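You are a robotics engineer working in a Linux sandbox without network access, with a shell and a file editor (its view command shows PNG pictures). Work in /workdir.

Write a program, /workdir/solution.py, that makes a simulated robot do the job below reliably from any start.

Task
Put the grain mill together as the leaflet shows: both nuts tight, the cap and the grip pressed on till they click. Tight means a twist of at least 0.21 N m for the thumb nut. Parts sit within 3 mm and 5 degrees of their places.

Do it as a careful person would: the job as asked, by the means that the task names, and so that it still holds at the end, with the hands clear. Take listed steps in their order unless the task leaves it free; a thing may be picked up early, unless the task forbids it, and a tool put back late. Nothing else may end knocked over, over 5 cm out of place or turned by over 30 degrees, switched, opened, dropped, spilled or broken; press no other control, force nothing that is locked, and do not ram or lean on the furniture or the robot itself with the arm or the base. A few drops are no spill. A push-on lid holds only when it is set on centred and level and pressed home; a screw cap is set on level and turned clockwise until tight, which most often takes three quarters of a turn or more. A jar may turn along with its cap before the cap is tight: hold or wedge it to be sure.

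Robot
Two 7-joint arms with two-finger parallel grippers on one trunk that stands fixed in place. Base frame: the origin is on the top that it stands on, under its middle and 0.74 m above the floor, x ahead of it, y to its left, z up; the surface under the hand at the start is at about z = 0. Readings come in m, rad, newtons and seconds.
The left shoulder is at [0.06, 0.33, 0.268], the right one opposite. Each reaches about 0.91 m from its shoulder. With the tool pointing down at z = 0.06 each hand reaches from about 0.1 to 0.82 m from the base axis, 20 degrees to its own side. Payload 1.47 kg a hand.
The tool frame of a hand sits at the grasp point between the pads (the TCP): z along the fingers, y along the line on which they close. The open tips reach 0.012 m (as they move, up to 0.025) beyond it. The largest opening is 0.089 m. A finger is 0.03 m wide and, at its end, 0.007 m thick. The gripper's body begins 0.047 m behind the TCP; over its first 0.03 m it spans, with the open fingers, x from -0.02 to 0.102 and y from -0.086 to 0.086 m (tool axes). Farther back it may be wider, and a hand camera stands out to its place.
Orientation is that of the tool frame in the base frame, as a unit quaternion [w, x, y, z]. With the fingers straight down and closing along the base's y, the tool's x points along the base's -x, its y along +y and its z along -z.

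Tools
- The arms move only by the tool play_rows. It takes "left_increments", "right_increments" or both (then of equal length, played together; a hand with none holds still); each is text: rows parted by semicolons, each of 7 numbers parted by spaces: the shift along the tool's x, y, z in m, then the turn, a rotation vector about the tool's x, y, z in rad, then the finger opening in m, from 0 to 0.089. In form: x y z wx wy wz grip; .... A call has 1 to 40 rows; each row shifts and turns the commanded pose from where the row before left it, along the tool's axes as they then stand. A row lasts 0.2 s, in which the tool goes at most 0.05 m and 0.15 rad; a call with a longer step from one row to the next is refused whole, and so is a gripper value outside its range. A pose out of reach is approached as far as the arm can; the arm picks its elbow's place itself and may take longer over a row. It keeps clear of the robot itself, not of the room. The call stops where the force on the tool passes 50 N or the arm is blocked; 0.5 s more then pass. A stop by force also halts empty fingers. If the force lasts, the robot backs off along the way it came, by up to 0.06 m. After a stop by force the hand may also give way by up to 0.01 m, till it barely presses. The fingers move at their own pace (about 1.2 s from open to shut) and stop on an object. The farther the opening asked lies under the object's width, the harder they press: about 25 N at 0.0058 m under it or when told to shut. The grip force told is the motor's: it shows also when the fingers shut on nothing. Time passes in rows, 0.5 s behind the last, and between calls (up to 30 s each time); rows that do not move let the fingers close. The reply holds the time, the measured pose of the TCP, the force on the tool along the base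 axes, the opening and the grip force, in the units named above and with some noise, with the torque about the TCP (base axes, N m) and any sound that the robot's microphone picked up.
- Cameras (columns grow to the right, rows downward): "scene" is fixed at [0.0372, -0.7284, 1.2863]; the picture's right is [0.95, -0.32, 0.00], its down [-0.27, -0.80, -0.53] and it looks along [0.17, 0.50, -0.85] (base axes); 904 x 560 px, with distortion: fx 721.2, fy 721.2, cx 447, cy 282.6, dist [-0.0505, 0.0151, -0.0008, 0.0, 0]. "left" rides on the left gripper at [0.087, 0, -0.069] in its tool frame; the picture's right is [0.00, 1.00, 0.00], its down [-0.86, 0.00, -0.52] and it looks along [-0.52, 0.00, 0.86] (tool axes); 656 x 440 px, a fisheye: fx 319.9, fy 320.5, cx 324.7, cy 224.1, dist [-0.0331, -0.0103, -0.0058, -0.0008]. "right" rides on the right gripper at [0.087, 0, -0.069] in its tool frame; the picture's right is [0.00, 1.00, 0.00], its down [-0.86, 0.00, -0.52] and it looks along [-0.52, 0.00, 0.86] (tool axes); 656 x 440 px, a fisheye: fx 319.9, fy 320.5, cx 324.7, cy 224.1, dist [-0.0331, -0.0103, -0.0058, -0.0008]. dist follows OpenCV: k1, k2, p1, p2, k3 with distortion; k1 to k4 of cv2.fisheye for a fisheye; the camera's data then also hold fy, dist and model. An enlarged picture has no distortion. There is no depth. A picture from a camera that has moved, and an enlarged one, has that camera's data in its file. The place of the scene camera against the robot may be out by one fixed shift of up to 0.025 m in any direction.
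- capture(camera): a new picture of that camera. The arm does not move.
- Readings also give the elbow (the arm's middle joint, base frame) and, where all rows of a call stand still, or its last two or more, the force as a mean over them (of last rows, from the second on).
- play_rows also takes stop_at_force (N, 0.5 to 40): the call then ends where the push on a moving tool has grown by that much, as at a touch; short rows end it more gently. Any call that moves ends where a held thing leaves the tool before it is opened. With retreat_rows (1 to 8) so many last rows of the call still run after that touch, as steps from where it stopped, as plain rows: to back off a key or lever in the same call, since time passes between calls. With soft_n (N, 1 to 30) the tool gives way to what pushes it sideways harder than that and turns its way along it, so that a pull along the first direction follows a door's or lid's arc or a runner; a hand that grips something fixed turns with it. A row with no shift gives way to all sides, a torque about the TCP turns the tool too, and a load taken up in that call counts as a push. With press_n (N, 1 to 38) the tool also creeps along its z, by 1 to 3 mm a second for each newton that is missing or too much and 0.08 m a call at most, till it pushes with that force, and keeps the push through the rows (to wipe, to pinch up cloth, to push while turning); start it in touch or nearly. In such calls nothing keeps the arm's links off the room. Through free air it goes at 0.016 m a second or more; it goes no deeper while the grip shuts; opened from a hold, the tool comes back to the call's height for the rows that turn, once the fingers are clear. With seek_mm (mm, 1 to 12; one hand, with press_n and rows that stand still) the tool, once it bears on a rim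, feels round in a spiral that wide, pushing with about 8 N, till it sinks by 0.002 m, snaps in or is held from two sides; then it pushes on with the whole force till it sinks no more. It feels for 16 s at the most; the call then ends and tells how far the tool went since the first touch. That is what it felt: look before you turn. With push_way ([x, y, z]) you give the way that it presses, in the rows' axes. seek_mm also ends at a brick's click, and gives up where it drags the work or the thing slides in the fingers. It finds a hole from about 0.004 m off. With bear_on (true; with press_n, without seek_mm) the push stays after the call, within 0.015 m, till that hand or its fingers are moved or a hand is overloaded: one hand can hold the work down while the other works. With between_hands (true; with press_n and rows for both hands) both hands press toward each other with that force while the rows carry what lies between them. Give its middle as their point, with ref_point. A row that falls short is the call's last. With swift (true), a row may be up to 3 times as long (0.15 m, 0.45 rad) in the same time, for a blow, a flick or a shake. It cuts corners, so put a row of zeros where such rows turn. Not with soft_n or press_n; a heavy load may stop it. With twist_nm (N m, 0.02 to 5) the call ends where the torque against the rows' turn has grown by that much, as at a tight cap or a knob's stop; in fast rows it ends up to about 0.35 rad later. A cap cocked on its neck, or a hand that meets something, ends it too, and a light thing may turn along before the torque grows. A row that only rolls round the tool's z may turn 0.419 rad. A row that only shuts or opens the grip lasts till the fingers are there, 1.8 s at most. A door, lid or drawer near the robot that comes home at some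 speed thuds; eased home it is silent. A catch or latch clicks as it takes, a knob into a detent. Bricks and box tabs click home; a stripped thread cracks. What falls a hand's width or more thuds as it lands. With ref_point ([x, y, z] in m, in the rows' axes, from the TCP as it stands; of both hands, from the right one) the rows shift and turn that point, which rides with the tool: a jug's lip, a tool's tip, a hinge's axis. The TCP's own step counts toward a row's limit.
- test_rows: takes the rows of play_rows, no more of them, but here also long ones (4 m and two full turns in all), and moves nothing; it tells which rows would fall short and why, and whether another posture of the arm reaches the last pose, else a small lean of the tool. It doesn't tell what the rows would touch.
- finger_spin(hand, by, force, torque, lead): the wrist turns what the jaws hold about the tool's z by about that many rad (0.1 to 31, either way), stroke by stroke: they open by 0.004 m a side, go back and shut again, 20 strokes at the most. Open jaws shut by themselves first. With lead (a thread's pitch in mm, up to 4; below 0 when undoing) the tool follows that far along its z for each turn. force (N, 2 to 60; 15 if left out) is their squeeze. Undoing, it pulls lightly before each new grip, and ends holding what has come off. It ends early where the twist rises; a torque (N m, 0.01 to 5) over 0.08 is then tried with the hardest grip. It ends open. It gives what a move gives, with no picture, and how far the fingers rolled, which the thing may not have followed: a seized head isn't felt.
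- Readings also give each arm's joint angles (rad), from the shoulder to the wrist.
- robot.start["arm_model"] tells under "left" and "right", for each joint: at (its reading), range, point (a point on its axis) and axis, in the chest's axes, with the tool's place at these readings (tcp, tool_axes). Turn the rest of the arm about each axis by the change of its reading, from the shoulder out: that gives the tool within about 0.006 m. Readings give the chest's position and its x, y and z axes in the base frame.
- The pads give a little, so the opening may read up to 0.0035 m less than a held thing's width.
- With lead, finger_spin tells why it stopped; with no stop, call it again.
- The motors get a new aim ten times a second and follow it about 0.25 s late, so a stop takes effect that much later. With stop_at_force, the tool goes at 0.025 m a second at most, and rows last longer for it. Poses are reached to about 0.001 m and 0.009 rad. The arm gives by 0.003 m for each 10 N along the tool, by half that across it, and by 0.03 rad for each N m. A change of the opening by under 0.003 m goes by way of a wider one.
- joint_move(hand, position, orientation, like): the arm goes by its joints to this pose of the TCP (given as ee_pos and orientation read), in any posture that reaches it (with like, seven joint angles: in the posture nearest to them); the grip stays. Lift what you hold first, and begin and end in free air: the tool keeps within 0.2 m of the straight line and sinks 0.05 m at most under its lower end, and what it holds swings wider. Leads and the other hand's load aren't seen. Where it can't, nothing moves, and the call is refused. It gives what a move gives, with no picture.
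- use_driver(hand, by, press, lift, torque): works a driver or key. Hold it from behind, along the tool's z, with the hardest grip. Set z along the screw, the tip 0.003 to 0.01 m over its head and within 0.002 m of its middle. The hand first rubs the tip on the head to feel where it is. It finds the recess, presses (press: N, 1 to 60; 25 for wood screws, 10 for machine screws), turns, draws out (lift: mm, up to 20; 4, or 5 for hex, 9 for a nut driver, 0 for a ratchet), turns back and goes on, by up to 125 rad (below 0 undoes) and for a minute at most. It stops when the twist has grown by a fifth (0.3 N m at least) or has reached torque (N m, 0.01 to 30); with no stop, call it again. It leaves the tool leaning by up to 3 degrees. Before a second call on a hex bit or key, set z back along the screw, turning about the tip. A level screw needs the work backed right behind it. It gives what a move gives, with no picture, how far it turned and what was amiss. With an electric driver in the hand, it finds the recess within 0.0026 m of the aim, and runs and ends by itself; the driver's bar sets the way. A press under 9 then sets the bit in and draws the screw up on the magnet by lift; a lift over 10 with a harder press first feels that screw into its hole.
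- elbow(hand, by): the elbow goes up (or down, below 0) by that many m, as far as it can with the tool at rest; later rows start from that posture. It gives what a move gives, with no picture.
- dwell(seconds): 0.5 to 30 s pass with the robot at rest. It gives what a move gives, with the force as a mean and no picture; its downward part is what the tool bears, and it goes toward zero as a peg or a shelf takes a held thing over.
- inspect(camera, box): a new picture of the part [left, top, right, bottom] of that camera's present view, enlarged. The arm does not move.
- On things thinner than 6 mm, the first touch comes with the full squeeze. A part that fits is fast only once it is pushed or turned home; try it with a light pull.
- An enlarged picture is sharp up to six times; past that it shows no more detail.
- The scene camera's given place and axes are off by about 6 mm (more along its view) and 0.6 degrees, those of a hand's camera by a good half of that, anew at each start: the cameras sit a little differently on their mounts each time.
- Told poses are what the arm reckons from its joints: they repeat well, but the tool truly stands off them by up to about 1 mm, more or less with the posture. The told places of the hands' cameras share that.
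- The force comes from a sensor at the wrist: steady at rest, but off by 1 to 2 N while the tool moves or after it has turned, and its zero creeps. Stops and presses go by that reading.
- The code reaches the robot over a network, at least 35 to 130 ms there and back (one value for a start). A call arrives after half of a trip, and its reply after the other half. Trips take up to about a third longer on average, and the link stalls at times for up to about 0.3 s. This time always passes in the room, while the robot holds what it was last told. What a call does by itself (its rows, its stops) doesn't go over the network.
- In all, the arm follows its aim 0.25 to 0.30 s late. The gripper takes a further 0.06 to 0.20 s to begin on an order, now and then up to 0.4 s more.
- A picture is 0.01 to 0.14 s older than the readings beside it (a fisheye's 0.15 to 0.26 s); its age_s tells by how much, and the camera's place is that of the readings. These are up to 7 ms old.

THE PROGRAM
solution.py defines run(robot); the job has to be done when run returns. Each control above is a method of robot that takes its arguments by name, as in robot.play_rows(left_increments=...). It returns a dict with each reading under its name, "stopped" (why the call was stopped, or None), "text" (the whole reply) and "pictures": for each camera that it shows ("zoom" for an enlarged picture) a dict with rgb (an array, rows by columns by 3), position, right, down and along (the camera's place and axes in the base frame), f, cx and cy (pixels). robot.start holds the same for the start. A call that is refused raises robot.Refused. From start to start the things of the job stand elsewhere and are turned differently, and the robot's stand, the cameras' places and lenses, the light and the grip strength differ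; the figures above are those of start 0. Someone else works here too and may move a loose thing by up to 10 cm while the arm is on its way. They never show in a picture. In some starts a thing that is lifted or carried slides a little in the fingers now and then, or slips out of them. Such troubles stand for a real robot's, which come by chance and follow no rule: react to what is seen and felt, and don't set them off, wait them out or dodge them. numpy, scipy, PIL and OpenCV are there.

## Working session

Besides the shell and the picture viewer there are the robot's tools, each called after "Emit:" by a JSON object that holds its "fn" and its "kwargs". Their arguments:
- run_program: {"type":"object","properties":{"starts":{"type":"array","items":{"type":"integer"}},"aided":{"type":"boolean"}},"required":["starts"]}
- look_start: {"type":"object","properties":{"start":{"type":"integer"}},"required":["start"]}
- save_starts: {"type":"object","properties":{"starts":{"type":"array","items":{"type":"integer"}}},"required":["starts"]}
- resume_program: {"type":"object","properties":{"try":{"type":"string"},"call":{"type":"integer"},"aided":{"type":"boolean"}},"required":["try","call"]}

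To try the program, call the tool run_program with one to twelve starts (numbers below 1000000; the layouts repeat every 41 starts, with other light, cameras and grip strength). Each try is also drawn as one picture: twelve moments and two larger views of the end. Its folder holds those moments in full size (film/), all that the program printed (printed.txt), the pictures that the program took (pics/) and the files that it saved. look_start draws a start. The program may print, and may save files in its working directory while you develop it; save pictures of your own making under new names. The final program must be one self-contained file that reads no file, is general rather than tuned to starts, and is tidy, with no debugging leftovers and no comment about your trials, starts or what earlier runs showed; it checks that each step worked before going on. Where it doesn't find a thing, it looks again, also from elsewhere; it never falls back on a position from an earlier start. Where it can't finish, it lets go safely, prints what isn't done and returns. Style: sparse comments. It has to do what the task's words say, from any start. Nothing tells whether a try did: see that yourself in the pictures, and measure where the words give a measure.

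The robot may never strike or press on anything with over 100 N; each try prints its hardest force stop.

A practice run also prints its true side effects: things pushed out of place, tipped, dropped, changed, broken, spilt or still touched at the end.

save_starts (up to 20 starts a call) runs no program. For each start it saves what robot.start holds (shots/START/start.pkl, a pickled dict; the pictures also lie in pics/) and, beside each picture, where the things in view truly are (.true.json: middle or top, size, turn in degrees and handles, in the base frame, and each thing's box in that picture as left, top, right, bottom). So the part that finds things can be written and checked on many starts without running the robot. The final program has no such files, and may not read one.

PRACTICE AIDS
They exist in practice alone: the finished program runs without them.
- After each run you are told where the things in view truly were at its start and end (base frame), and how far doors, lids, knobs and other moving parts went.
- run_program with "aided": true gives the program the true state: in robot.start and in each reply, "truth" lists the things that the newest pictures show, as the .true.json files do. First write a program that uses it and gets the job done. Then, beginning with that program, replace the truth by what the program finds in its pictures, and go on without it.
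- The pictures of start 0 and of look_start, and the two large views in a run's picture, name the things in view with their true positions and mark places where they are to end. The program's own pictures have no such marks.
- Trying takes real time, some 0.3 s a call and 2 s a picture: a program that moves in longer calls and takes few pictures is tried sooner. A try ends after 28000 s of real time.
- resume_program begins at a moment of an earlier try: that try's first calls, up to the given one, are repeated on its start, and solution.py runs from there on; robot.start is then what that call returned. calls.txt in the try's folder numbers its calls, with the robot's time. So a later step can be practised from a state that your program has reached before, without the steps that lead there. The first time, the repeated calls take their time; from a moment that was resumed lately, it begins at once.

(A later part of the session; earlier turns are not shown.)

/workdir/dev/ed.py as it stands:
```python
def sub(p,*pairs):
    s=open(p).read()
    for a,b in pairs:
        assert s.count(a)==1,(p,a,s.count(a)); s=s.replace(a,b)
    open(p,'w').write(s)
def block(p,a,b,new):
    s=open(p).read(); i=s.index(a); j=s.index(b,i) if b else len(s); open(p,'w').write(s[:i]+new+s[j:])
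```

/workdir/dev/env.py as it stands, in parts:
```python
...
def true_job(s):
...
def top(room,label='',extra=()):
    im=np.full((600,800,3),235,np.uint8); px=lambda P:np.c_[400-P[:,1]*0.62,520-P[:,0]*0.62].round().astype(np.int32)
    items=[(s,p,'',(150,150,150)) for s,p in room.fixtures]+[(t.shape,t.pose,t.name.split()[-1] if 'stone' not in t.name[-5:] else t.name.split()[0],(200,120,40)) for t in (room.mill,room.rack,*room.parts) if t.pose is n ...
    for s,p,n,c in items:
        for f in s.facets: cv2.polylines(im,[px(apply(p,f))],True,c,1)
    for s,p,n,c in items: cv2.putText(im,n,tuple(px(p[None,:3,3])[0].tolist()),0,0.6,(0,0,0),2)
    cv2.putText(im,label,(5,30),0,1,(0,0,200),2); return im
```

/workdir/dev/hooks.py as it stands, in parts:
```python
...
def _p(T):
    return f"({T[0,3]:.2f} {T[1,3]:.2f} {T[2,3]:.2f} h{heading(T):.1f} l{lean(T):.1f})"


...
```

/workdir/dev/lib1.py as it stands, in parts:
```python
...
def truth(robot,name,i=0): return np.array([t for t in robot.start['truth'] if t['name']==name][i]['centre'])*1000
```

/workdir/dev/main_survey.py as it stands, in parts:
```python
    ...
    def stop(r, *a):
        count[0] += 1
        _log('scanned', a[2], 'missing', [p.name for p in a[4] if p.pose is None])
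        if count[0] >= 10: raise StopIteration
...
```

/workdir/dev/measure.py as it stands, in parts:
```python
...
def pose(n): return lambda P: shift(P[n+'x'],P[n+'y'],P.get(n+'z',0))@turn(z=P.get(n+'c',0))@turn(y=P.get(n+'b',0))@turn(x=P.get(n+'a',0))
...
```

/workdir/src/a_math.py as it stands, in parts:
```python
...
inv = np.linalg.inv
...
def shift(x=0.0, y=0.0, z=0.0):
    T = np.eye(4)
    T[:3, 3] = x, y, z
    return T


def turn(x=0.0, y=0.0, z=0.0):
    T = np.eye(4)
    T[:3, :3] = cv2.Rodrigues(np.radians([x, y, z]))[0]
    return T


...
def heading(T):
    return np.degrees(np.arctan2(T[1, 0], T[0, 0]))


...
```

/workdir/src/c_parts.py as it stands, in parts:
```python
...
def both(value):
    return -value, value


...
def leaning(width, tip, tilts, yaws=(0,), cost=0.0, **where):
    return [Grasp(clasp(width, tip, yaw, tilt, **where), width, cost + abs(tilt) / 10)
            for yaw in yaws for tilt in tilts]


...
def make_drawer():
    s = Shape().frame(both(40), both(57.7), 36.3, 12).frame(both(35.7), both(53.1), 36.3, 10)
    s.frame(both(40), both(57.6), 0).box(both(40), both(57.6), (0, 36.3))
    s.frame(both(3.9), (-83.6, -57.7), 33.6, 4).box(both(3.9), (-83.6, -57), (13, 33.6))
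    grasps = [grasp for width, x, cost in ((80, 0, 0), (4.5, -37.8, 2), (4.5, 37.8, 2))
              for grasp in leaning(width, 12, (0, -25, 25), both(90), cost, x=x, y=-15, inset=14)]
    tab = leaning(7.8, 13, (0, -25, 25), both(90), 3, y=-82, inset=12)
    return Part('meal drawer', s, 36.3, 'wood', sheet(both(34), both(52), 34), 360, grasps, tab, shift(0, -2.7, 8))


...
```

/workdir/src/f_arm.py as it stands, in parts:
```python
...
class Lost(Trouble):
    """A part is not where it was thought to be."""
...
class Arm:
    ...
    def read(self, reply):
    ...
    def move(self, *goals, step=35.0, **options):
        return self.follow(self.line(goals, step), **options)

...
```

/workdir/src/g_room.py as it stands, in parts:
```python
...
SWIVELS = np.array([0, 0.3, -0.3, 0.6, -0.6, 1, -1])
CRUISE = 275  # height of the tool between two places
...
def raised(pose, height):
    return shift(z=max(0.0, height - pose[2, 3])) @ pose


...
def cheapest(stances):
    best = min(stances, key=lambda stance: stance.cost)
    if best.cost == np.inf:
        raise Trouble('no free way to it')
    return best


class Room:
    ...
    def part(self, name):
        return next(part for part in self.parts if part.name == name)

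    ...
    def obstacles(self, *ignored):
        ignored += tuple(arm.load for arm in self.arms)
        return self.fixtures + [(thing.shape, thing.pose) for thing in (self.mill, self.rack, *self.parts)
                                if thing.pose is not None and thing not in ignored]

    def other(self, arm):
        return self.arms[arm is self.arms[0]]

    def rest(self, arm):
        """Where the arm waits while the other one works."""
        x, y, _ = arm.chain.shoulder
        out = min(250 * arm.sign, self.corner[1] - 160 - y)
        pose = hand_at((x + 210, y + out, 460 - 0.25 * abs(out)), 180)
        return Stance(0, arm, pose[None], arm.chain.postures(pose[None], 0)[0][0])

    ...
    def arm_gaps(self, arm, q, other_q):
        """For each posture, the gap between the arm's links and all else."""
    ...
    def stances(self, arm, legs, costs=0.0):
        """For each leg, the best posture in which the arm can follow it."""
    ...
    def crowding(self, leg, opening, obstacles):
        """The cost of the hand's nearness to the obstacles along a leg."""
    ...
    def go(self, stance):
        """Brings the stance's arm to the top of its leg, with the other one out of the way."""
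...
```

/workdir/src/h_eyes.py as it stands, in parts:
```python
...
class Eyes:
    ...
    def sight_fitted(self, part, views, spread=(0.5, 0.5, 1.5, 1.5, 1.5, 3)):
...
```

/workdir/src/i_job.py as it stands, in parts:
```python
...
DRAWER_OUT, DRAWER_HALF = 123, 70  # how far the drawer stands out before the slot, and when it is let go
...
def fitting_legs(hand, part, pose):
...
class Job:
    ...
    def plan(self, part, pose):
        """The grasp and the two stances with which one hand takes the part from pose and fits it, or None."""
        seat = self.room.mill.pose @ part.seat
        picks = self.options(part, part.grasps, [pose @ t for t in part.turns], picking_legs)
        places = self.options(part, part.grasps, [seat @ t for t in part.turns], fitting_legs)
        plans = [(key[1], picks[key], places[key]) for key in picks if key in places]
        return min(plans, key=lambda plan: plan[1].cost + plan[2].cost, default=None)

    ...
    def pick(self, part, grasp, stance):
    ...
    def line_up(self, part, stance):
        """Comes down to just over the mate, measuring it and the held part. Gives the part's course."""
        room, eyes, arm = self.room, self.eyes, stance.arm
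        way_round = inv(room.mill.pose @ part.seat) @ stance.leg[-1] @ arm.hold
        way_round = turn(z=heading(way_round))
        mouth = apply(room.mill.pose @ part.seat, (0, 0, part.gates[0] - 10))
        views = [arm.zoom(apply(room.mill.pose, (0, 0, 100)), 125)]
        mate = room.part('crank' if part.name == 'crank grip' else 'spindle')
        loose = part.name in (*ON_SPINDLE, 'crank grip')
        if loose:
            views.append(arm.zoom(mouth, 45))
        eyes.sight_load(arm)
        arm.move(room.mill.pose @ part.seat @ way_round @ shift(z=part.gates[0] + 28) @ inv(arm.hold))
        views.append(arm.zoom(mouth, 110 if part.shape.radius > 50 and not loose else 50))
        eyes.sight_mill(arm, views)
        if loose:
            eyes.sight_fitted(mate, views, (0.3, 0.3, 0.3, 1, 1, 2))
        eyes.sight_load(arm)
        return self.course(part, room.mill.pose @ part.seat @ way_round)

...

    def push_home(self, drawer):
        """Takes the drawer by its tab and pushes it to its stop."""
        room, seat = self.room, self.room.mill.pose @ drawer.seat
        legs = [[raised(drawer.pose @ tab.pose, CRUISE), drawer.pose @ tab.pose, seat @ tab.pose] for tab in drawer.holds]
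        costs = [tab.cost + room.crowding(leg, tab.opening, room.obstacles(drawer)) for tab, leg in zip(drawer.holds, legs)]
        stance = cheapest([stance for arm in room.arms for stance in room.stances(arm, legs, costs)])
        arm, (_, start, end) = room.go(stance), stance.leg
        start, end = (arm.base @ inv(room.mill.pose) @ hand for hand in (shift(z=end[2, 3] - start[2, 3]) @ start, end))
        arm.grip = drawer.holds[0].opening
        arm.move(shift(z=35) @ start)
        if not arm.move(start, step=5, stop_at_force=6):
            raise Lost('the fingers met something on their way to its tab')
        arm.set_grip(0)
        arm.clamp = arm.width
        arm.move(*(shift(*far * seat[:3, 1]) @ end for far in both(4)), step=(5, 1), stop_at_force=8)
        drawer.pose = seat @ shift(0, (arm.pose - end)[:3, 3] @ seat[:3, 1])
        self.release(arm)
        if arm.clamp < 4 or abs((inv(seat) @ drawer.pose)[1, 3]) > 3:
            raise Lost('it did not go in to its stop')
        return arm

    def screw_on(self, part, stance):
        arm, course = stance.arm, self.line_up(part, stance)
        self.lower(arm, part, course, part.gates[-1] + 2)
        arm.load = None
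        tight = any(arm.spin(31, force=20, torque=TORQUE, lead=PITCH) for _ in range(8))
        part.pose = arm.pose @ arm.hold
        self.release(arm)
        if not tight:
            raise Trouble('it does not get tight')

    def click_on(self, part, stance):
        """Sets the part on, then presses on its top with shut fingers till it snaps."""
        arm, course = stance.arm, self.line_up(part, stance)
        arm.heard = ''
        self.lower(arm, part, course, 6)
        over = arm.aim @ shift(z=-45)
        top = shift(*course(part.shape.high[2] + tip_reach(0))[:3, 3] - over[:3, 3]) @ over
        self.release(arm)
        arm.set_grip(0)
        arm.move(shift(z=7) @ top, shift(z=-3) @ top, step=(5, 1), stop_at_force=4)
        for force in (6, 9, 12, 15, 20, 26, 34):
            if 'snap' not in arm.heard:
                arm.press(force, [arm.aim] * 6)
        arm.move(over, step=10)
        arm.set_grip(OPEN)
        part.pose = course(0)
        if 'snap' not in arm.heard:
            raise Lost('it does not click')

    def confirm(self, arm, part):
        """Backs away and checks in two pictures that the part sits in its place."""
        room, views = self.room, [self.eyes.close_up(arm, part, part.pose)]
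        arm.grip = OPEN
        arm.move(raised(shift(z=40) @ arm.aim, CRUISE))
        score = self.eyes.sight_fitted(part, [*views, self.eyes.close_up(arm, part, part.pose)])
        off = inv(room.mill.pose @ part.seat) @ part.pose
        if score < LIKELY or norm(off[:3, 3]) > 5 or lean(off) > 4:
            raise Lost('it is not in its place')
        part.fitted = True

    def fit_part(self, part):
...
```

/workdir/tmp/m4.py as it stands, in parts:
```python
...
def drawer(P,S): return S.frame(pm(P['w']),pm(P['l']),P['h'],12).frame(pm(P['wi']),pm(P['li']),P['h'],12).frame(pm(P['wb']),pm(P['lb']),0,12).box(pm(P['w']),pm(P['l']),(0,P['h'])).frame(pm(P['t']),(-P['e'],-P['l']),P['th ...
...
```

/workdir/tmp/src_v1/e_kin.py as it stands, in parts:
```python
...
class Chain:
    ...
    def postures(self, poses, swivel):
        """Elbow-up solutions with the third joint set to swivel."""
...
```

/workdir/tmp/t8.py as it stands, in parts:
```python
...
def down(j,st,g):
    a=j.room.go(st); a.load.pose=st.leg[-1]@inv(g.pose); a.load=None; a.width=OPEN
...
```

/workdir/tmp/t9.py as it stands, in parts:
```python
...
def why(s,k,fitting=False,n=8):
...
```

```bash
cd /workdir; cat dev/hooks.py dev/main_job.py dev/resume.py dev/show.py dev/see.py dev/env.py dev/ed.py; cat tmp/t8.py tmp/t9.py; ls runs shots
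```

```text
# ================================================================ DEV HOOKS
import pickle as _pk, traceback as _tb, zlib as _zl, base64 as _b64
np.set_printoptions(precision=2, suppress=True, linewidth=220)
_D = dict(n=0, clock=0, views=[], truth={}, room=None)


def _log(*a):
    with open('log.txt', 'a') as f:
        print(f"[{_D['n']} {_D['clock']:.0f}s]", *a, file=f)


def _p(T):
    return f"({T[0,3]:.2f} {T[1,3]:.2f} {T[2,3]:.2f} h{heading(T):.1f} l{lean(T):.1f})"


def _d(T):
    return f"{T[:3,3]} {rotvec(T)}"


class _Spy:
    def __init__(s, robot):
        s._r, s.start, s.Refused = robot, robot.start, robot.Refused

    def __getattr__(s, name):
        f = getattr(s._r, name)

        def call(**k):
            try:
                r = f(**k)
            except s.Refused as e:
                _log('REFUSED', name, str(e)[:300])
                raise
            _D['n'] += 1
            _D['clock'] = r.get('clock', _D['clock'])
            if r.get('truth'):
                _D['truth'] = r['truth']
            if name == 'test_rows':
                'short' in r['text'] and _log('  test', r['text'][:300])
                return r
            known = ('clock', 'left_', 'right_', 'chest', 'left joints allow', 'right joints allow')
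            extra = [l for l in r['text'].split('\n') if not l.startswith(known)]
            if name not in ('inspect', 'capture') and (extra or r['stopped']):
                _log('  .', name, {a: b for a, b in k.items() if 'incr' not in a and a not in ('position', 'orientation', 'like', 'push_way')}, ' | '.join(extra)[:700], *((r[k['hand']+'_ee_pos'], r[k['hand']+'_grip_width'], r[k['hand']+'_ft_torque'], r[k['hand']+'_contact_force'], r['stopped'], ) if name == 'finger_spin' else ()))
            return r
        return call


def _after(owner, name, fn):
    old = getattr(owner, name) if not isinstance(owner, dict) else owner[name]

    def new(*a, **k):
        r = old(*a, **k)
        fn(r, *a, **k)
        return r
    if isinstance(owner, dict):
        owner[name] = new
    else:
        setattr(owner, name, new)


def _state(room):
    return dict(things=[(t.pose, t.fitted) for t in (room.mill, room.rack, *room.parts)], corner=room.corner,
                fixtures=[(s.low, s.high, p) for s, p in room.fixtures[3:]],
                arms=[dict(base=a.base, mount=a.mount, cast=a.cast, aim=a.aim, grip=a.grip, hold=a.hold, q=a.q, pose=a.pose, width=a.width,
                           load=room.parts.index(a.load) if a.load else None) for a in room.arms])


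def _restore(room, st):
    for t, (p, f) in zip((room.mill, room.rack, *room.parts), st['things']):
        t.pose, t.fitted = p, f
    room.corner = st['corner']
    room.fixtures = room.fixtures[:3] + [(Shape().box(*zip(lo, hi)), p) for lo, hi, p in st['fixtures']]
    for a, d in zip(room.arms, st['arms']):
        a.__dict__.update(d)
        a.load = None if d['load'] is None else room.parts[d['load']]


def _on_view(r, v, picture, arm):
    v.n = _D['n']
    with open('views.pkl', 'ab') as f:
        _pk.dump(dict(n=v.n, side=arm.side, lens={k: x for k, x in picture.items() if k != 'rgb'}, truth=_D['truth'],
                      png=cv2.imencode('.png', picture['rgb'][:, :, ::-1])[1].tobytes(), state=_state(_D['room'])), f)


def _install():
    _after(Room, '__init__', lambda r, room, robot: _D.update(room=room))
    _after(View, '__init__', _on_view)
    _after(Arm, 'swing', lambda r, a, pose, q: _log('  swing', a.side, r, pose[:3, 3].round(), 'q', a.q, 'dq', abs(a.q - q).max().round(2)))
    _after(Eyes, 'align', lambda r, e, a, views: _log('align', a.side, len(views), _d(inv(MOUNT) @ a.mount), _p(e.room.mill.pose)))
    _after(Eyes, 'examine', lambda r, e, v, part, spot, *a: _log('examine', part.name, np.round(spot[:2]), f'{r[0]:.2f}', _p(r[1])))
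    _after(Eyes, 'find_surroundings', lambda r, e, v: _log('room', _p(e.room.mill.pose), e.room.corner, _p(e.room.fixtures[-1][1])))
    M = lambda T: _d(inv(_D['room'].mill.pose) @ T)
    _after(Eyes, 'track', lambda r, e, a, part: _log('track', part.name, _p(part.pose)))
    _after(Eyes, 'judge', lambda r, e, v, part, g, w=1: w == 1.5 and _log('  judge', part.name, f'{r[0]:.2f}', _d(inv(g) @ r[1])))
    _after(Eyes, 'sight_load', lambda r, e, a: _log('sight_load', f'{r:.2f}', _d(a.hold @ _D['grasp'].pose), 'w', round(a.width, 1)))
    _after(Eyes, 'sight_mill', lambda r, e, a, v: _log('sight_mill', f'{r:.2f}', _d(inv(a.base) @ e.room.mill.pose)))
    _after(Eyes, 'sight_fitted', lambda r, e, part, *a: _log('sight_fitted', part.name, f'{r:.2f}', M(part.pose)))
    def on_play(r, a, poses, **k):
        _log('  play', a.side, len(poses), {x: y for x, y in k.items() if x != 'push_way'}, r, 'at', a.pose[:3, 3], 'err', a.pose[:3, 3] - poses[-1][:3, 3], rotvec(a.pose @ inv(poses[-1])), 'F', a.force, 'w', round(a.width, 1),
             *(('part', M(a.pose @ a.hold)) if a.load else ()))
    _after(Arm, 'play', on_play)
    def on_plan(r, j, part, pose):
        _log('PLAN', part.name, r and (r[1].arm.side, part.grasps.index(r[0]), round(r[1].cost, 1), round(r[2].cost, 1), round(heading(r[1].leg[-1] @ DOWN)), round(heading(r[2].leg[-1] @ DOWN))))
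    _after(Job, 'plan', on_plan)
    old_pick = Job.pick
    def pick(j, part, grasp, stance):
        _D['grasp'] = grasp
        return old_pick(j, part, grasp, stance)
    Job.pick = pick
    old_fit = Job.fit_part
    def fit_part(j, part):
        _log('=====', part.name)
        _pk.dump(_state(j.room), open(f"state_{_D['n']}.pkl", 'wb'))
        return old_fit(j, part)
    Job.fit_part = fit_part
    old_rec = Job.recover
    def recover(j, part, trouble):
        _log('TROUBLE', part.name, repr(trouble), [f.name for f in _tb.extract_tb(trouble.__traceback__) if f.name != 'new'])
        _pk.dump(_state(j.room), open(f"state_{_D['n']}.pkl", 'wb'))
        return old_rec(j, part, trouble)
    Job.recover = recover


def run(robot):
    _install()
    spy = _Spy(robot)
    resume = globals().get('_RESUME')
    if resume:
        n, start, st = _pk.loads(_zl.decompress(_b64.b64decode(resume)))
        spy.start = dict(start, **{k: v for k, v in robot.start.items() if k != 'pictures'})
        _D['n'] = n
    _pk.dump(dict(spy.start), open('start.pkl', 'wb'))
    job = Job(spy)
    t = time.time()
    try:
        if resume:
            _restore(job.room, st)
        else:
            job.eyes.explore()
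        if '_experiment' in globals():
            return _experiment(job, spy)
        job.assemble()
        for arm in job.room.arms:
            job.room.travel(job.room.rest(arm))
    except Exception as e:
        _log(_tb.format_exc())
        print('FAIL', repr(e))
    print('END', round(time.time() - t), sum(p.fitted for p in job.room.parts))
# resume.py RUN N [UPTO] -> tmp/resume.py
import sys,pickle,zlib,base64,glob
d=glob.glob(f'/workdir/runs/{sys.argv[1]}')[0]; n=int(sys.argv[2])
start=pickle.load(open(d+'/start.pkl','rb')); start.pop('truth',None)
for p in start['pictures'].values(): p['rgb']=p['rgb']*0
b=base64.b64encode(zlib.compress(pickle.dumps((n,start,pickle.load(open(f'{d}/state_{n}.pkl','rb')))))).decode()
open('/workdir/tmp/resume.py','w').write(f'\n_RESUME = "{b}"\n'+(f'_UPTO={sys.argv[3]}\n' if len(sys.argv)>3 else ''))
# show.py RUN from to [grep-v pattern]
import sys,glob,re
d=glob.glob(f'/workdir/runs/{sys.argv[1]}')[0]; a,b=int(sys.argv[2]),int(sys.argv[3]); skip=sys.argv[4] if len(sys.argv)>4 else 'swing|examine'
n=0
for l in open(d+'/log.txt'):
    m=re.match(r'\[(\d+) (\d+)s\] *',l)
    if m: n=int(m[1]); l=f'{n} '+l[m.end():]
    if a<=n<=b and not re.search(skip,l):
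        l=re.sub(r'-?\d+\.\d\d',lambda m:m[0] if abs(float(m[0]))<1 and 'play' not in l else f'{float(m[0]):.1f}',l)
        l=re.sub(r' +',' ',l).replace('[ ','[').replace(' ]',']').replace("'stop_at_force'",'saf').replace('np.float64','').replace('-0.0 ','0 ').replace('0.','.') if 0 else re.sub(r' +',' ',l).replace('[ ','[').replace(' ]',']').replace("'stop_at_force'",'saf').replace('np.float64','')
        l=l.replace('the force on the tool changed by as much as was asked; the commanded pose now lies on the row\'s line, as far along as the tool got','force')
        if 'part' in l: l=re.sub(r' at \[[^\]]*\]','',l)
        l=re.sub(r'(err \[[^\]]*\]) \[[^\]]*\]',r'\1',l)
        print(l.rstrip()[:700])
# see.py RUN size cols n1 n2 ... : recorded views with the model (state at the next picture) drawn in
exec(open('/workdir/dev/env.py').read())
os.system("rm -f /workdir/tmp/a.png"); ims=[]; size,cols=int(sys.argv[1]),int(sys.argv[2])
for a in sys.argv[3:]:
    if '_' in a: r=Rec(a); continue
    plain=a.endswith('p'); v=r.view(min(r.v,key=lambda n:abs(n+0.1-int(a.rstrip('p'))))); room=r.room
    items=[] if plain else [*v.load,*[(t.shape,t.pose,room.obstacles(t)) for t in (room.mill,*room.parts) if t.pose is not None and t is not v.arm.load]]
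    ims.append(draw(v,*items))
sheet_of(ims,cols,size)
import glob, pickle, sys, os, json
for _f in sorted(glob.glob('/workdir/src/*.py')): exec(compile(open(_f).read(),_f,'exec'))
np.set_printoptions(precision=2,suppress=True,linewidth=200)
sys.path.insert(0,'/workdir/tmp'); from tr import truth
class FakeRobot:
    def __init__(s,n): s.start=pickle.load(open(f'/workdir/shots/{n}/start.pkl','rb'))
exec(open('/workdir/dev/hooks.py').read())
class Rec:
    """A recorded run: rec.view(n) restores the room's state at picture n."""
    def __init__(s,d):
        s.d=d=glob.glob(f'/workdir/runs/{d}')[0]; s.v={}
        f=open(d+'/views.pkl','rb')
        while True:
            try: r=pickle.load(f); s.v[r['n']]=r
            except Exception: break
        rb=FakeRobot(0); rb.start=pickle.load(open(d+'/start.pkl','rb')); s.room=Room(rb); s.eyes=Eyes(s.room)
    def view(s,n):
        r=s.v[n]; _restore(s.room,r['state']); a=s.room.arms[r['side']=='right']
        v=View(dict(r['lens'],rgb=cv2.imdecode(np.frombuffer(r['png'],np.uint8),1)[:,:,::-1]),a); v.n=n; return v
def draw(v,*items,label=''):
    im=v.lens['rgb'][:,:,::-1].copy()
    for (shape,pose,*b),c in zip(items,itertools.cycle([(0,255,0),(255,0,255),(255,255,0)])):
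        for p in v.pixels(apply(pose,v.edges(shape,pose,*b)[0])): cv2.circle(im,tuple((p*16).astype(int).tolist()),20,c,-1,cv2.LINE_AA,4)
    cv2.putText(im,f'{v.n} {label}',(4,22),0,0.8,(0,255,255),2); return im
def sheet_of(ims,cols=4,size=400,out='/workdir/tmp/a.png'):
    ims=[cv2.resize(i,None,fx=size/max(i.shape),fy=size/max(i.shape),interpolation=cv2.INTER_AREA) for i in ims]
    H=max(i.shape[0] for i in ims); ims=[np.pad(i,((0,H-i.shape[0]),(0,size-i.shape[1]),(0,0))) for i in ims]
    while len(ims)%cols: ims.append(ims[0]*0)
    cv2.imwrite(out,np.vstack([np.hstack(ims[i:i+cols]) for i in range(0,len(ims),cols)]))
def true_job(s):
    rb=FakeRobot(s); job=Job(rb); room=job.room; job.eyes.find_mill(); T=truth(s); room.mill.pose=shift(2,1)@room.mill.pose
    for a in room.arms: a.base=room.mill.pose
    br=[t for t in T if t['name']=='bridge bar'][0]
    job.eyes.settle(room.rack,shift(br['centre'][0]*1000,br['centre'][1]*1000)@turn(z=br['yaw'])@shift(0,-60))
    for t in T:
        p=[p for p in room.parts if p.name==t['name'] and p.pose is None]
        if p:
            p=p[0]; P=turn(z=t['yaw'])@turn(y=t['tilt']); c=np.multiply(t['centre'],1000)-apply(P,p.shape.middle); p.pose=shift(*c[:2],-apply(P,p.shape.hull)[:,2].min())@P
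    return job
def top(room,label='',extra=()):
    im=np.full((600,800,3),235,np.uint8); px=lambda P:np.c_[400-P[:,1]*0.62,520-P[:,0]*0.62].round().astype(np.int32)
    items=[(s,p,'',(150,150,150)) for s,p in room.fixtures]+[(t.shape,t.pose,t.name.split()[-1] if 'stone' not in t.name[-5:] else t.name.split()[0],(200,120,40)) for t in (room.mill,room.rack,*room.parts) if t.pose is not None]+[(s,p,'',(0,0,255)) for s,p in extra]
    for s,p,n,c in items:
        for f in s.facets: cv2.polylines(im,[px(apply(p,f))],True,c,1)
    for s,p,n,c in items: cv2.putText(im,n,tuple(px(p[None,:3,3])[0].tolist()),0,0.6,(0,0,0),2)
    cv2.putText(im,label,(5,30),0,1,(0,0,200),2); return im
def sub(p,*pairs):
    s=open(p).read()
    for a,b in pairs:
        assert s.count(a)==1,(p,a,s.count(a)); s=s.replace(a,b)
    open(p,'w').write(s)
def block(p,a,b,new):
    s=open(p).read(); i=s.index(a); j=s.index(b,i) if b else len(s); open(p,'w').write(s[:i]+new+s[j:])
exec(open('/workdir/dev/env.py').read())
N=[0]
def sw(self,pose,q): self.pose=self.aim=pose; self.q=q; N[0]+=1; return True
Arm.swing=sw
def pick(j,part,g,st):
    a=j.room.go(st); a.load,a.hold,a.width=part,inv(g.pose),g.width; j.note=f"[{st.arm.side[0]} w{g.width:.0f} t{180-lean(g.pose):.0f} {st.cost:.0f}]"
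def down(j,st,g):
    a=j.room.go(st); a.load.pose=st.leg[-1]@inv(g.pose); a.load=None; a.width=OPEN
Job.pick=pick; Job.set_down=down
for s in map(int,sys.argv[1:]):
    job=true_job(s); room=job.room; o=[]; t=time.time(); N[0]=0
    for part in room.loose():
        if part is not room.parts[0] and distances(apply(part.pose,part.shape.cloud),[job.drawer_way()],5).min()<0:
            try: job.move_aside(part); o.append('clear '+part.name+job.note)
            except Trouble as e: o.append(f'clear {part.name} FAIL {e}')
    for part in room.parts:
        if part.pose is not None:
          try:
            r=job.plan(part,part.pose)
            if not r:
                job.make_room(part); o.append(part.name.split()[-1]+job.note); r=job.plan(part,part.pose)
            if r[1].cost>8 or r[2].cost>12: o.append(f'{part.name} dear {r[1].cost:.0f} {r[2].cost:.0f}')
            pick(job,part,*r[:2]); down(job,r[2],r[0])
          except Trouble as e:
            o.append(f'{part.name} {part.pose[:2,3]} FAIL {e}')
            for a in room.arms: a.load=None
        part.pose=room.mill.pose@part.seat; part.fitted=True
    print(s,'|'.join(o),round(time.time()-t),N,flush=True)
exec(open('/workdir/dev/env.py').read())
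def why(s,k,fitting=False,n=8):
    job=true_job(s); room=job.room
    for p in room.parts[:k]: p.pose=room.mill.pose@p.seat; p.fitted=True
    part=room.parts[k]; names=['pole','colL','colR','front','left','leaf']+[t.name for t in (room.mill,room.rack,*room.parts) if t.pose is not None and t is not part]+['koL','koR']
    print(s,part.name,_p(part.pose)); obs=room.obstacles(part)+room.keep_out
    mk,P=(fitting_legs,room.mill.pose@part.seat) if fitting else (picking_legs,part.pose)
    o=[]
    for g in [*part.grasps,*(() if fitting else part.holds)]:
        for t in part.turns:
            for leg in mk(P@t@g.pose,part,P@t):
                tools=[leg[0]]+[x for a,b in zip(leg,leg[1:]) for x in between(a,b,45)]
                gaps=[room.hand_gaps(tools,gripper(g.opening).cloud,[ob]).min() for ob in obs]
                o.append((round(float(min(gaps)),1),names[np.argmin(gaps)],g,leg))
    for gap,nm,g,leg in sorted(o,key=lambda x:-x[0])[:n]:
        sc=room.scraping(leg,apply(inv(g.pose),part.shape.cloud[::2]),room.obstacles(part,*(room.assembly() if fitting else ())))
        print('   ',gap,nm,g.width,g.pose[:3,3],'axis',leg[-1][:3,2],'low',apply(leg[-1],gripper(g.opening).cloud)[:,2].min().round(1),'scr',sc,[round(float(room.stances(a,[leg])[0].cost),1) for a in room.arms])
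    return job
if __name__=='__main__':
    why(3,0,True,14); why(19,5); why(11,14)
    job=true_job(5); room=job.room
    for p in room.parts[:6]: p.pose=room.mill.pose@p.seat; p.fitted=True
    r=job.plan(room.parts[6],room.parts[6].pose); print(r[1].arm.side,r[1].q,r[2].q)
runs:
002_start0
003_start0
004_start0
005_start0
006_start0
007_start0
007_start11
007_start3
007_start9
008_start0
008_start16
009_start0
010_start0
011_start0
012_start0

shots:
0
1
10
11
12
13
14
15
16
17
18
19
2
3
4
5
6
7
8
9
```

```bash
cd /workdir; cat > tmp/t10.py <<'E'
__name__='x'
exec(open('/workdir/tmp/t9.py').read())
job=why(3,0,True,14)
print(_p(job.room.mill.pose))
for s in range(20):
    T=truth(s); print(s,[(t['name'],np.round(np.multiply(t['centre'],1000)),round(t['yaw'])) for t in T if 'base' in t['name'] or 'mill' in t['name']])
cv2.imwrite('/workdir/tmp/a.png',top(job.room,'3'))
E
OMP_NUM_THREADS=1 python tmp/t10.py
```

```text
3 meal drawer (433.03 221.91 0.00 h86.0 l0.0)
    8.9 mill 4.5 [-37.8 -25.6  40.2] axis [ 0.42  0.   -0.91] low 20.9 scr 2.2799834661482183 [inf, inf]
    8.9 mill 4.5 [-37.8 -25.6  40.2] axis [ 0.42  0.   -0.91] low 20.9 scr 2.2799834661482183 [inf, inf]
    7.2 mill 4.5 [-37.8  -15.    36.12] axis [ 0.  0. -1.] low 21.0 scr 2.2799834661482183 [inf, inf]
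    7.2 mill 4.5 [-37.8  -15.    36.12] axis [ 0.  0. -1.] low 21.0 scr 2.279983466148221 [inf, inf]
    4.2 koL 4.5 [-37.8 -25.6  40.2] axis [ 0.42  0.   -0.91] low 20.9 scr 0.18269049850052 [inf, inf]
    4.2 koL 4.5 [-37.8 -25.6  40.2] axis [ 0.42  0.   -0.91] low 20.9 scr 0.18269049850052266 [inf, inf]
    4.1 koL 4.5 [-37.8  -15.    36.12] axis [ 0.  0. -1.] low 21.0 scr 0.18269049850052532 [inf, inf]
    4.1 koL 4.5 [-37.8  -15.    36.12] axis [ 0.  0. -1.] low 21.0 scr 0.18269049850052532 [inf, inf]
    -5.7 pole 4.5 [-37.8  -15.    36.12] axis [ 0.  0. -1.] low 21.0 scr inf [inf, inf]
    -5.7 pole 4.5 [-37.8  -15.    36.12] axis [ 0.  0. -1.] low 21.0 scr inf [inf, inf]
    -6.4 mill 4.5 [-37.8  -4.4  40.2] axis [-0.42 -0.   -0.91] low 20.9 scr 2.279983466148221 [inf, inf]
    -6.4 mill 4.5 [-37.8  -4.4  40.2] axis [-0.42 -0.   -0.91] low 20.9 scr 0.18269049850053065 [inf, inf]
    -6.4 mill 4.5 [-37.8  -4.4  40.2] axis [-0.42 -0.   -0.91] low 20.9 scr inf [inf, inf]
    -6.4 mill 4.5 [-37.8  -4.4  40.2] axis [-0.42 -0.   -0.91] low 20.9 scr 2.2799834661482157 [inf, inf]
(206.50 87.44 0.00 h-89.8 l0.0)
0 []
1 []
2 []
3 []
4 []
5 []
6 []
7 []
8 []
9 []
10 []
11 []
12 []
13 []
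14 []
15 []
16 []
17 []
18 []
19 []
```

View /workdir/tmp/a.png

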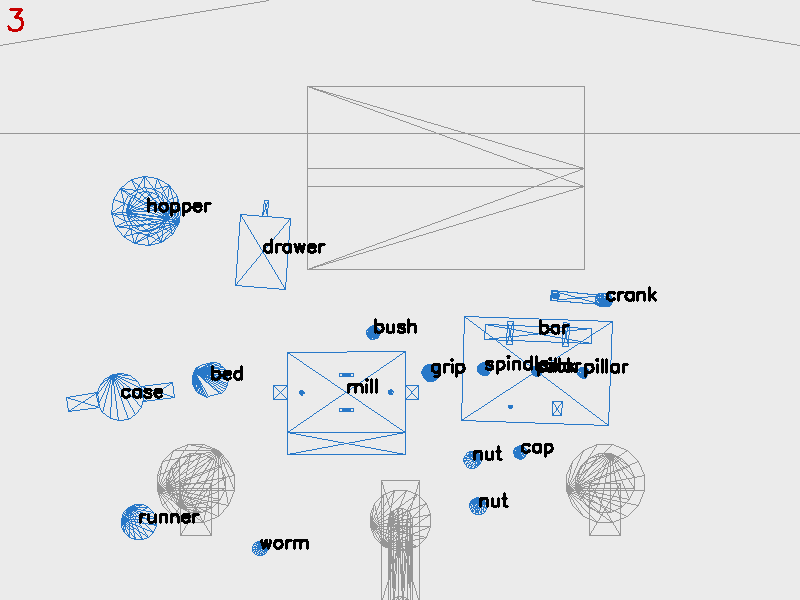

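```bash
cd /workdir; cat > tmp/t10.py <<'E'
__name__='x'
exec(open('/workdir/tmp/t9.py').read())
job=true_job(3); room=job.room; part=room.parts[0]; P=room.mill.pose@part.seat
print(room.arms[0].chain.low,room.arms[0].chain.high)
for g in part.grasps:
  if g.width<5 and g.pose[0,3]<0 and g.pose[1,3]<-10:
    leg=np.array(fitting_legs(P@g.pose,part,P)[1])
    print('grasp',g.pose[:3,3],g.pose[:3,0],[l[:3,3].round() for l in leg], room.crowding(list(leg),g.opening,room.obstacles(part)))
    for arm in room.arms:
        w=room.rest(room.other(arm)).q
        for k in (3,1,0):
            q,s=arm.chain.postures(np.repeat(leg[k][None],7,0),SWIVELS)
            print('   ',arm.side,k,s.round(2),room.arm_gaps(arm,q,w).round(),q[0])
E
OMP_NUM_THREADS=1 python tmp/t10.py
```

```text
[-3.05 -2.02 -3.05 -0.05 -3.05 -1.66 -3.05] [3.05 2.06 3.05 3.16 3.05 3.11 3.05]
grasp [-37.8  -15.    36.12] [-0.  1.  0.] [array([ 65., 170., 274.]), array([ 62., 170.,  64.]), array([ 67., 128.,  46.]), array([119., 125.,  46.])] 3.4271491867558246
    left 3 [0.02 0.02 0.02 0.04 0.04 0.08 0.08] [34. 32. 33. 19. 36. -5. 45.] [ 1.29 -0.54  0.    3.14  0.    0.54  1.3 ]
    left 1 [-0.14 -0.13 -0.13 -0.11 -0.11 -0.07 -0.07] [-11.  -6. -12. -16.  -9. -25.   1.] [ 1.56 -1.12  0.    3.3   0.    0.96  1.56]
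    left 0 [ 0.45  0.47  0.47 -1.   -1.   -1.   -1.  ] [27. 11. 21.  0. 17. 20. 20.] [ 1.54 -1.2   0.    2.71  0.    1.63  1.54]
    right 3 [0.87 0.88 0.88 0.88 0.88 0.91 0.61] [4. 4. 4. 4. 4. 4. 4.] [ 1.44  0.27  0.    2.29 -0.    0.58  1.44]
    right 1 [1.04 1.04 1.04 1.05 0.91 1.02 0.55] [-51. -51. -51. -51. -51. -51. -51.] [ 1.57  0.34  0.    2.12 -0.    0.69  1.56]
    right 0 [1.22 1.22 1.21 1.22 0.92 1.22 0.55] [-92. -92. -92. -92. -92. -92. -92.] [ 1.56  0.08  0.    1.82 -0.    1.25  1.56]
grasp [-37.8 -25.6  40.2] [-0.    0.91  0.42] [array([ 55., 170., 278.]), array([ 52., 170.,  68.]), array([ 56., 129.,  50.]), array([108., 125.,  50.])] 3.330408863910938
    left 3 [0.05 0.03 0.07 0.02 0.09 0.02 0.12] [ 38.  28.  42.   6.  47. -13.  53.] [ 1.66 -0.49  0.    3.11 -0.71  0.7   2.26]
    left 1 [-0.   -0.01  0.02 -0.02  0.04  0.    0.08] [ 25.  18.  28.   1.  34. -15.  33.] [ 2.09 -0.75  0.    3.16 -0.45  1.01  2.39]
    left 0 [ 0.49  0.47  0.33  0.47 -1.   -1.   -1.  ] [30. 30. 30.  6.  2. -2. 14.] [ 2.2  -1.04  0.    2.67 -0.36  1.77  2.17]
    right 3 [0.89 0.82 0.9  0.75 0.85 0.64 0.43] [ 17.  22.  12.  19.   4.   9. -20.] [ 1.62  0.3   0.    2.25 -0.68  0.73  2.16]
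    right 1 [0.91 0.82 1.   0.74 0.75 0.62 0.38] [ -4. -12. -24. -20. -45. -30. -36.] [ 1.74  0.39  0.    2.04 -0.58  0.87  2.15]
    right 0 [1.16 1.14 1.   1.11 0.72 1.05 0.37] [-74. -74. -74. -74. -74. -74. -74.] [ 1.77  0.12  0.    1.79 -0.44  1.35  1.89]
grasp [-37.8  -15.    36.12] [-0. -1.  0.] [array([ 65., 170., 274.]), array([ 62., 170.,  64.]), array([ 67., 128.,  46.]), array([119., 125.,  46.])] 3.4273732838744637
    left 3 [0.02 0.02 0.02 0.04 0.04 0.08 0.08] [34. 32. 33. 19. 36. -5. 45.] [ 1.29 -0.54  0.    3.14  0.    0.54 -1.84]
    left 1 [-0.14 -0.13 -0.13 -0.11 -0.11 -0.07 -0.07] [-11.  -6. -12. -16.  -9. -25.   1.] [ 1.56 -1.12  0.    3.3   0.    0.96 -1.58]
    left 0 [ 0.45  0.47  0.47 -1.   -1.   -1.   -1.  ] [27. 11. 21.  0. 17. 20. 20.] [ 1.54 -1.2   0.    2.71  0.    1.63 -1.6 ]
    right 3 [0.87 0.88 0.88 0.88 0.88 0.91 0.61] [4. 4. 4. 4. 4. 4. 4.] [ 1.44  0.27  0.    2.29 -0.    0.58 -1.7 ]
    right 1 [1.04 1.04 1.04 1.05 0.91 1.08 0.55] [-51. -51. -51. -51. -51. -51. -51.] [ 1.57  0.34  0.    2.12 -0.    0.69 -1.58]
    right 0 [1.22 1.22 1.21 1.22 0.92 1.22 0.55] [-92. -92. -92. -92. -92. -92. -92.] [ 1.56  0.08  0.    1.82 -0.    1.25 -1.59]
grasp [-37.8 -25.6  40.2] [-0.   -0.91 -0.42] [array([ 55., 170., 278.]), array([ 52., 170.,  68.]), array([ 56., 129.,  50.]), array([108., 125.,  50.])] 3.3390170077381436
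    left 3 [0.05 0.03 0.07 0.02 0.09 0.02 0.12] [ 38.  28.  42.   6.  47. -13.  52.] [ 1.66 -0.49  0.    3.11 -0.71  0.7  -0.88]
    left 1 [-0.   -0.01  0.02 -0.02  0.04  0.    0.08] [ 25.  19.  28.   1.  34. -15.  33.] [ 2.09 -0.75  0.    3.16 -0.45  1.01 -0.75]
    left 0 [ 0.49  0.47  0.33  0.47 -1.   -1.   -1.  ] [30. 30. 30.  6.  2. -2. 13.] [ 2.2  -1.04  0.    2.67 -0.36  1.77 -0.97]
    right 3 [0.91 0.92 0.9  0.93 0.85 0.96 0.43] [ 18.  22.  12.  19.   4.   9. -20.] [ 1.62  0.3   0.    2.25 -0.68  0.73 -0.98]
    right 1 [1.12 1.13 1.03 1.15 0.75 1.17 0.38] [ -5. -12. -24. -20. -45. -30. -36.] [ 1.74  0.39  0.    2.04 -0.58  0.87 -0.99]
    right 0 [1.19 1.19 1.   1.18 0.72 1.17 0.37] [-74. -74. -74. -74. -74. -74. -74.] [ 1.77  0.12  0.    1.79 -0.44  1.35 -1.25]
```

```bash
cd /workdir; python - <<'E'
exec(open('dev/ed.py').read())
sub('src/c_parts.py',("leaning(width, 12, (0, -25, 25), both(90), cost, x=x, y=-15, inset=14)","leaning(width, 12, (0, -25, 25, -45, 45), both(90), cost, x=x, y=-15, inset=14)"),
 ("leaning(7.8, 13, (0, -25, 25), both(90), 3, y=-82, inset=12)","leaning(7.8, 13, (0, -25, 25, -45, 45), both(90), 3, y=-82, inset=12)"))
sub('src/i_job.py',("(6, 9, 12, 15, 20, 26, 34)","(14, 22, 32)"),
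("""            raise Lost('it is not in its place')
        part.fitted = True
""","""            raise Lost('it is not in its place')
        part.pose, part.fitted = room.mill.pose @ part.seat @ turn(z=heading(off)), True
"""),
("eyes.sight_fitted(mate, views, (0.3, 0.3, 0.3, 1, 1, 2))","eyes.sight_fitted(mate, views, (0.3, 0.3, 0.3, 0.7, 0.7, 2))"))
E
cat > tmp/t10.py <<'E'
__name__='x'
exec(open('/workdir/tmp/t9.py').read())
for s in range(20):
    job=true_job(s); room=job.room; drawer=room.parts[0]
    r=job.plan(drawer,drawer.pose)
    seat=room.mill.pose@drawer.seat; drawer.pose=seat@shift(0,-DRAWER_HALF)
    legs = [[raised(drawer.pose @ tab.pose, CRUISE), drawer.pose @ tab.pose, seat @ tab.pose] for tab in drawer.holds]
    costs = [tab.cost + room.crowding(leg, tab.opening, room.obstacles(drawer)) for tab, leg in zip(drawer.holds, legs)]
    st=[stance for arm in room.arms for stance in room.stances(arm, legs, costs)]
    b=min(st,key=lambda s:s.cost)
    print(s,room.mill.pose[:2,3].round(),r and (r[1].arm.side,r[0].width,round(r[1].cost),round(r[2].cost),r[2].leg[-1][:3,2]),'push',b.arm.side,round(b.cost,1),b.leg[-1][:3,2],flush=True)
E
OMP_NUM_THREADS=1 python tmp/t10.py
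```

```text
0 [358.  35.] ('left', 80, 3, 3, array([ 0.,  0., -1.])) push right 6.4 [ 0.  0. -1.]
1 [260.  36.] ('right', 4.5, 4, 9, array([ 0.,  0., -1.])) push right 8.2 [ 0.  0. -1.]
2 [ 361. -116.] ('left', 4.5, 3, 5, array([ 0.,  0., -1.])) push left 9.5 [ 0.  0. -1.]
3 [206.  87.] None push left inf [ 0.  0. -1.]
4 [358.  34.] None push left inf [ 0.  0. -1.]
5 [353. -66.] ('left', 80, 2, 5, array([ 0.,  0., -1.])) push left 6.8 [ 0.  0. -1.]
6 [260. -64.] None push left inf [ 0.  0. -1.]
7 [315.  90.] None push right 9.9 [ 0.  0. -1.]
8 [357.  34.] ('left', 4.5, 9, 11, array([ 0.,  0., -1.])) push right 10.2 [ 0.  0. -1.]
9 [311. -17.] ('left', 80, 1, 3, array([ 0.,  0., -1.])) push left 7.2 [ 0.  0. -1.]
10 [ 312. -113.] ('left', 80, 3, 4, array([ 0.,  0., -1.])) push right 11.5 [ 0.  0. -1.]
11 [ 310. -111.] ('left', 4.5, 3, 8, array([ 0.,  0., -1.])) push right 12.3 [ 0.  0. -1.]
12 [260. -69.] ('left', 80, 0, 4, array([ 0.,  0., -1.])) push left 9.8 [ 0.  0. -1.]
13 [308. -65.] None push left 9.9 [ 0.  0. -1.]
14 [360.  -7.] ('left', 80, 1, 5, array([ 0.,  0., -1.])) push left 6.9 [ 0.  0. -1.]
15 [308.  84.] None push right 9.8 [ 0.  0. -1.]
16 [360.  31.] None push right 6.4 [ 0.  0. -1.]
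17 [359.  32.] None push right 6.4 [ 0.  0. -1.]
18 [358. 138.] None push right 10.8 [ 0.  0. -1.]
19 [ 308. -112.] None push right 11.6 [ 0.  0. -1.]
```

```bash
cd /workdir; python - <<'E'
exec(open('dev/ed.py').read())
block('src/i_job.py',"    def push_home(self, drawer):","        start, end = (arm.base",'''    def tab_stances(self, drawer, pose):
        room, seat = self.room, self.room.mill.pose @ drawer.seat
        legs = [[raised(pose @ tab.pose, CRUISE), pose @ tab.pose, seat @ tab.pose] for tab in drawer.holds]
        costs = [tab.cost + room.crowding(leg, tab.opening, room.obstacles(drawer))
                 for tab, leg in zip(drawer.holds, legs)]
        return [stance for arm in room.arms for stance in room.stances(arm, legs, costs)]

    def push_home(self, drawer):
        """Takes the drawer by its tab and pushes it to its stop."""
        room, seat = self.room, self.room.mill.pose @ drawer.seat
        stance = cheapest(self.tab_stances(drawer, drawer.pose))
        arm, (_, start, end) = room.go(stance), stance.leg
''')
s=open('tmp/t8.py').read()
s=s.replace("            pick(job,part,*r[:2]); down(job,r[2],r[0])\n","            pick(job,part,*r[:2]); down(job,r[2],r[0])\n            if part is room.parts[0]: o.append(f'tab {cheapest(job.tab_stances(part,part.pose)).cost:.0f} {r[0].width}')\n")
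s=s.replace("    for part in room.parts:\n","    for part in room.parts[:int(os.environ.get('N',16))]:\n")
open('tmp/t8.py','w').write(s)
E
(N=1 OMP_NUM_THREADS=1 python tmp/t8.py 0 1 2 3 4 5 6 7 8 9 & N=1 OMP_NUM_THREADS=1 python tmp/t8.py 10 11 12 13 14 15 16 17 18 19; wait) | sort -n
```

```text
0 tab 6 80 3 [3]
1 clear crank grip[l w28 t0 1]|tab 8 80 10 [9]
2 clear spindle cap[l w22 t0 2]|tab 9 4.5 12 [5]
3 drawer[l w4 t0 2]|meal drawer dear 9 13|meal drawer [133.8   87.16] FAIL no free way to it 8 [6]
4 clear thumb nut[l w28 t0 2]|clear crank[r w22 t0 1]|tab 6 80 13 [12]
5 clear thumb nut[l w28 t0 0]|tab 7 80 11 [5]
6 clear crank[r w8 t0 6]|tab 9 80 5 [7]
7 clear bed stone[r w52 t0 3]|tab 10 80 8 [6]
8 clear bearing bush[r w22 t0 0]|tab 6 80 12 [6]
9 tab 7 80 2 [3]
10 tab 12 80 3 [3]
11 clear crank grip[l w28 t0 4]|tab 11 80 10 [5]
12 clear crank[r w8 t22 11]|tab 10 80 9 [9]
13 clear bed stone[l w58 t0 2]|tab 8 80 7 [5]
14 clear thumb nut[l w28 t0 0]|tab 7 80 12 [5]
15 clear crank[l w8 t0 6]|tab 10 80 5 [5]
16 clear bearing bush[r w22 t0 0]|clear crank[l w22 t0 1]|tab 6 80 15 [9]
17 clear runner stone[l w58 t0 1]|tab 6 80 12 [5]
18 clear thumb nut[r w28 t20 6]|clear spindle cap[r w22 t20 3]|tab 11 80 20 [9]
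19 clear crank[r w22 t0 5]|tab 12 4.5 5 [7]
```

```bash
cd /workdir; python - <<'E'
exec(open('dev/ed.py').read())
sub('src/c_parts.py',("""    tab = leaning(7.8, 13, (0, -25, 25, -45, 45), both(90), 3, y=-82, inset=12)
""",""),("360, grasps, tab, shift(0, -2.7, 8))","360, grasps, (), shift(0, -2.7, 8))"))
block('src/i_job.py',"    def tab_stances(self","    def screw_on(",'''    def push_stances(self, drawer):
        """Ways to push the drawer with shut fingers against the end of its tab."""
        room, seat = self.room, self.room.mill.pose @ drawer.seat
        pushes = leaning(0, 23, (0, -25, 25, -45, 45), (0, 180), y=-83.6 - 7, inset=1)
        pushes += leaning(0, 20, (0,), both(90), y=-83.6 - 15)
        starts = [drawer.pose @ shift(0, -9) @ push.pose for push in pushes]
        legs = [[raised(start, CRUISE), start, seat @ push.pose] for push, start in zip(pushes, starts)]
        costs = [push.cost + room.crowding(leg, 0, room.obstacles(drawer)) for push, leg in zip(pushes, legs)]
        return [stance for arm in room.arms for stance in room.stances(arm, legs, costs)]

    def push_home(self, drawer):
        room, seat = self.room, self.room.mill.pose @ drawer.seat
        stance = cheapest(self.push_stances(drawer))
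        arm = room.go(stance)
        start, end = arm.base @ inv(room.mill.pose) @ stance.leg[1:]
        arm.grip = 0
        arm.move(shift(z=35) @ start)
        if not arm.move(start, step=5, stop_at_force=6):
            raise Lost('the fingers met something on their way to its tab')
        arm.move(*(shift(*far * seat[:3, 1]) @ end for far in both(5)), step=(5, 1), stop_at_force=8)
        short = (end - arm.pose)[:3, 3] @ seat[:3, 1]
        drawer.pose = seat @ shift(0, -max(short, 0))
        arm.move(shift(*-6 * seat[:3, 1]) @ arm.aim, shift(*-6 * seat[:2, 1], 45) @ arm.aim, step=10)
        if abs(short) > 3.5:
            raise Lost('it did not go in to its stop')
        return arm

''')
sub('tmp/t8.py',("cheapest(job.tab_stances(part,part.pose))","cheapest(job.push_stances(part))"))
E
(N=1 OMP_NUM_THREADS=1 python tmp/t8.py 0 1 2 3 4 5 6 7 8 9 & N=1 OMP_NUM_THREADS=1 python tmp/t8.py 10 11 12 13 14 15 16 17 18 19; wait) | sort -n
```

```text
0 tab 0 80 4 [3]
1 clear crank grip[l w28 t0 1]|meal drawer [187.37  36.12] FAIL no free way to it 9 [9]
2 clear spindle cap[l w22 t0 2]|tab 5 4.5 11 [5]
3 drawer[l w4 t0 2]|meal drawer dear 9 13|tab 8 4.5 7 [6]
4 clear thumb nut[l w28 t0 2]|clear crank[r w22 t0 1]|tab 0 80 14 [12]
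5 clear thumb nut[l w28 t0 0]|tab 2 80 10 [5]
6 clear crank[r w8 t0 6]|tab 6 80 5 [7]
7 clear bed stone[r w52 t0 3]|tab 4 80 8 [6]
8 clear bearing bush[r w22 t0 0]|tab 0 80 12 [6]
9 tab 1 80 3 [3]
10 tab 6 80 3 [3]
11 clear crank grip[l w28 t0 4]|tab 5 80 11 [5]
12 clear crank[r w8 t22 11]|tab 5 80 8 [9]
13 clear bed stone[l w58 t0 2]|tab 3 80 6 [5]
14 clear thumb nut[l w28 t0 0]|tab 1 80 12 [5]
15 clear crank[l w8 t0 6]|tab 4 80 5 [5]
16 clear bearing bush[r w22 t0 0]|clear crank[l w22 t0 1]|tab 0 80 15 [9]
17 clear runner stone[l w58 t0 1]|tab 0 80 12 [5]
18 clear thumb nut[r w28 t20 6]|clear spindle cap[r w22 t20 3]|tab 6 80 20 [9]
19 clear crank[r w22 t0 5]|tab 6 4.5 4 [7]
```

```bash
cd /workdir; python - <<'E'
exec(open('dev/ed.py').read())
sub('src/i_job.py',("""        pushes += leaning(0, 20, (0,), both(90), y=-83.6 - 15)
""","""        pushes += leaning(0, 20, (0,), both(90), y=-83.6 - 15) + leaning(0, 25, (-12, -24), (90,), y=-86.5, inset=0)
"""))
E
(N=1 OMP_NUM_THREADS=1 python tmp/t8.py 1 3; wait) | sort -n; ./build.sh dev/hooks.py dev/main_job.py
```

```text
1 clear crank grip[l w28 t0 1]|tab 13 80 9 [9]
3 drawer[l w4 t0 2]|meal drawer dear 9 13|tab 8 4.5 7 [6]
1773 solution.py
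```

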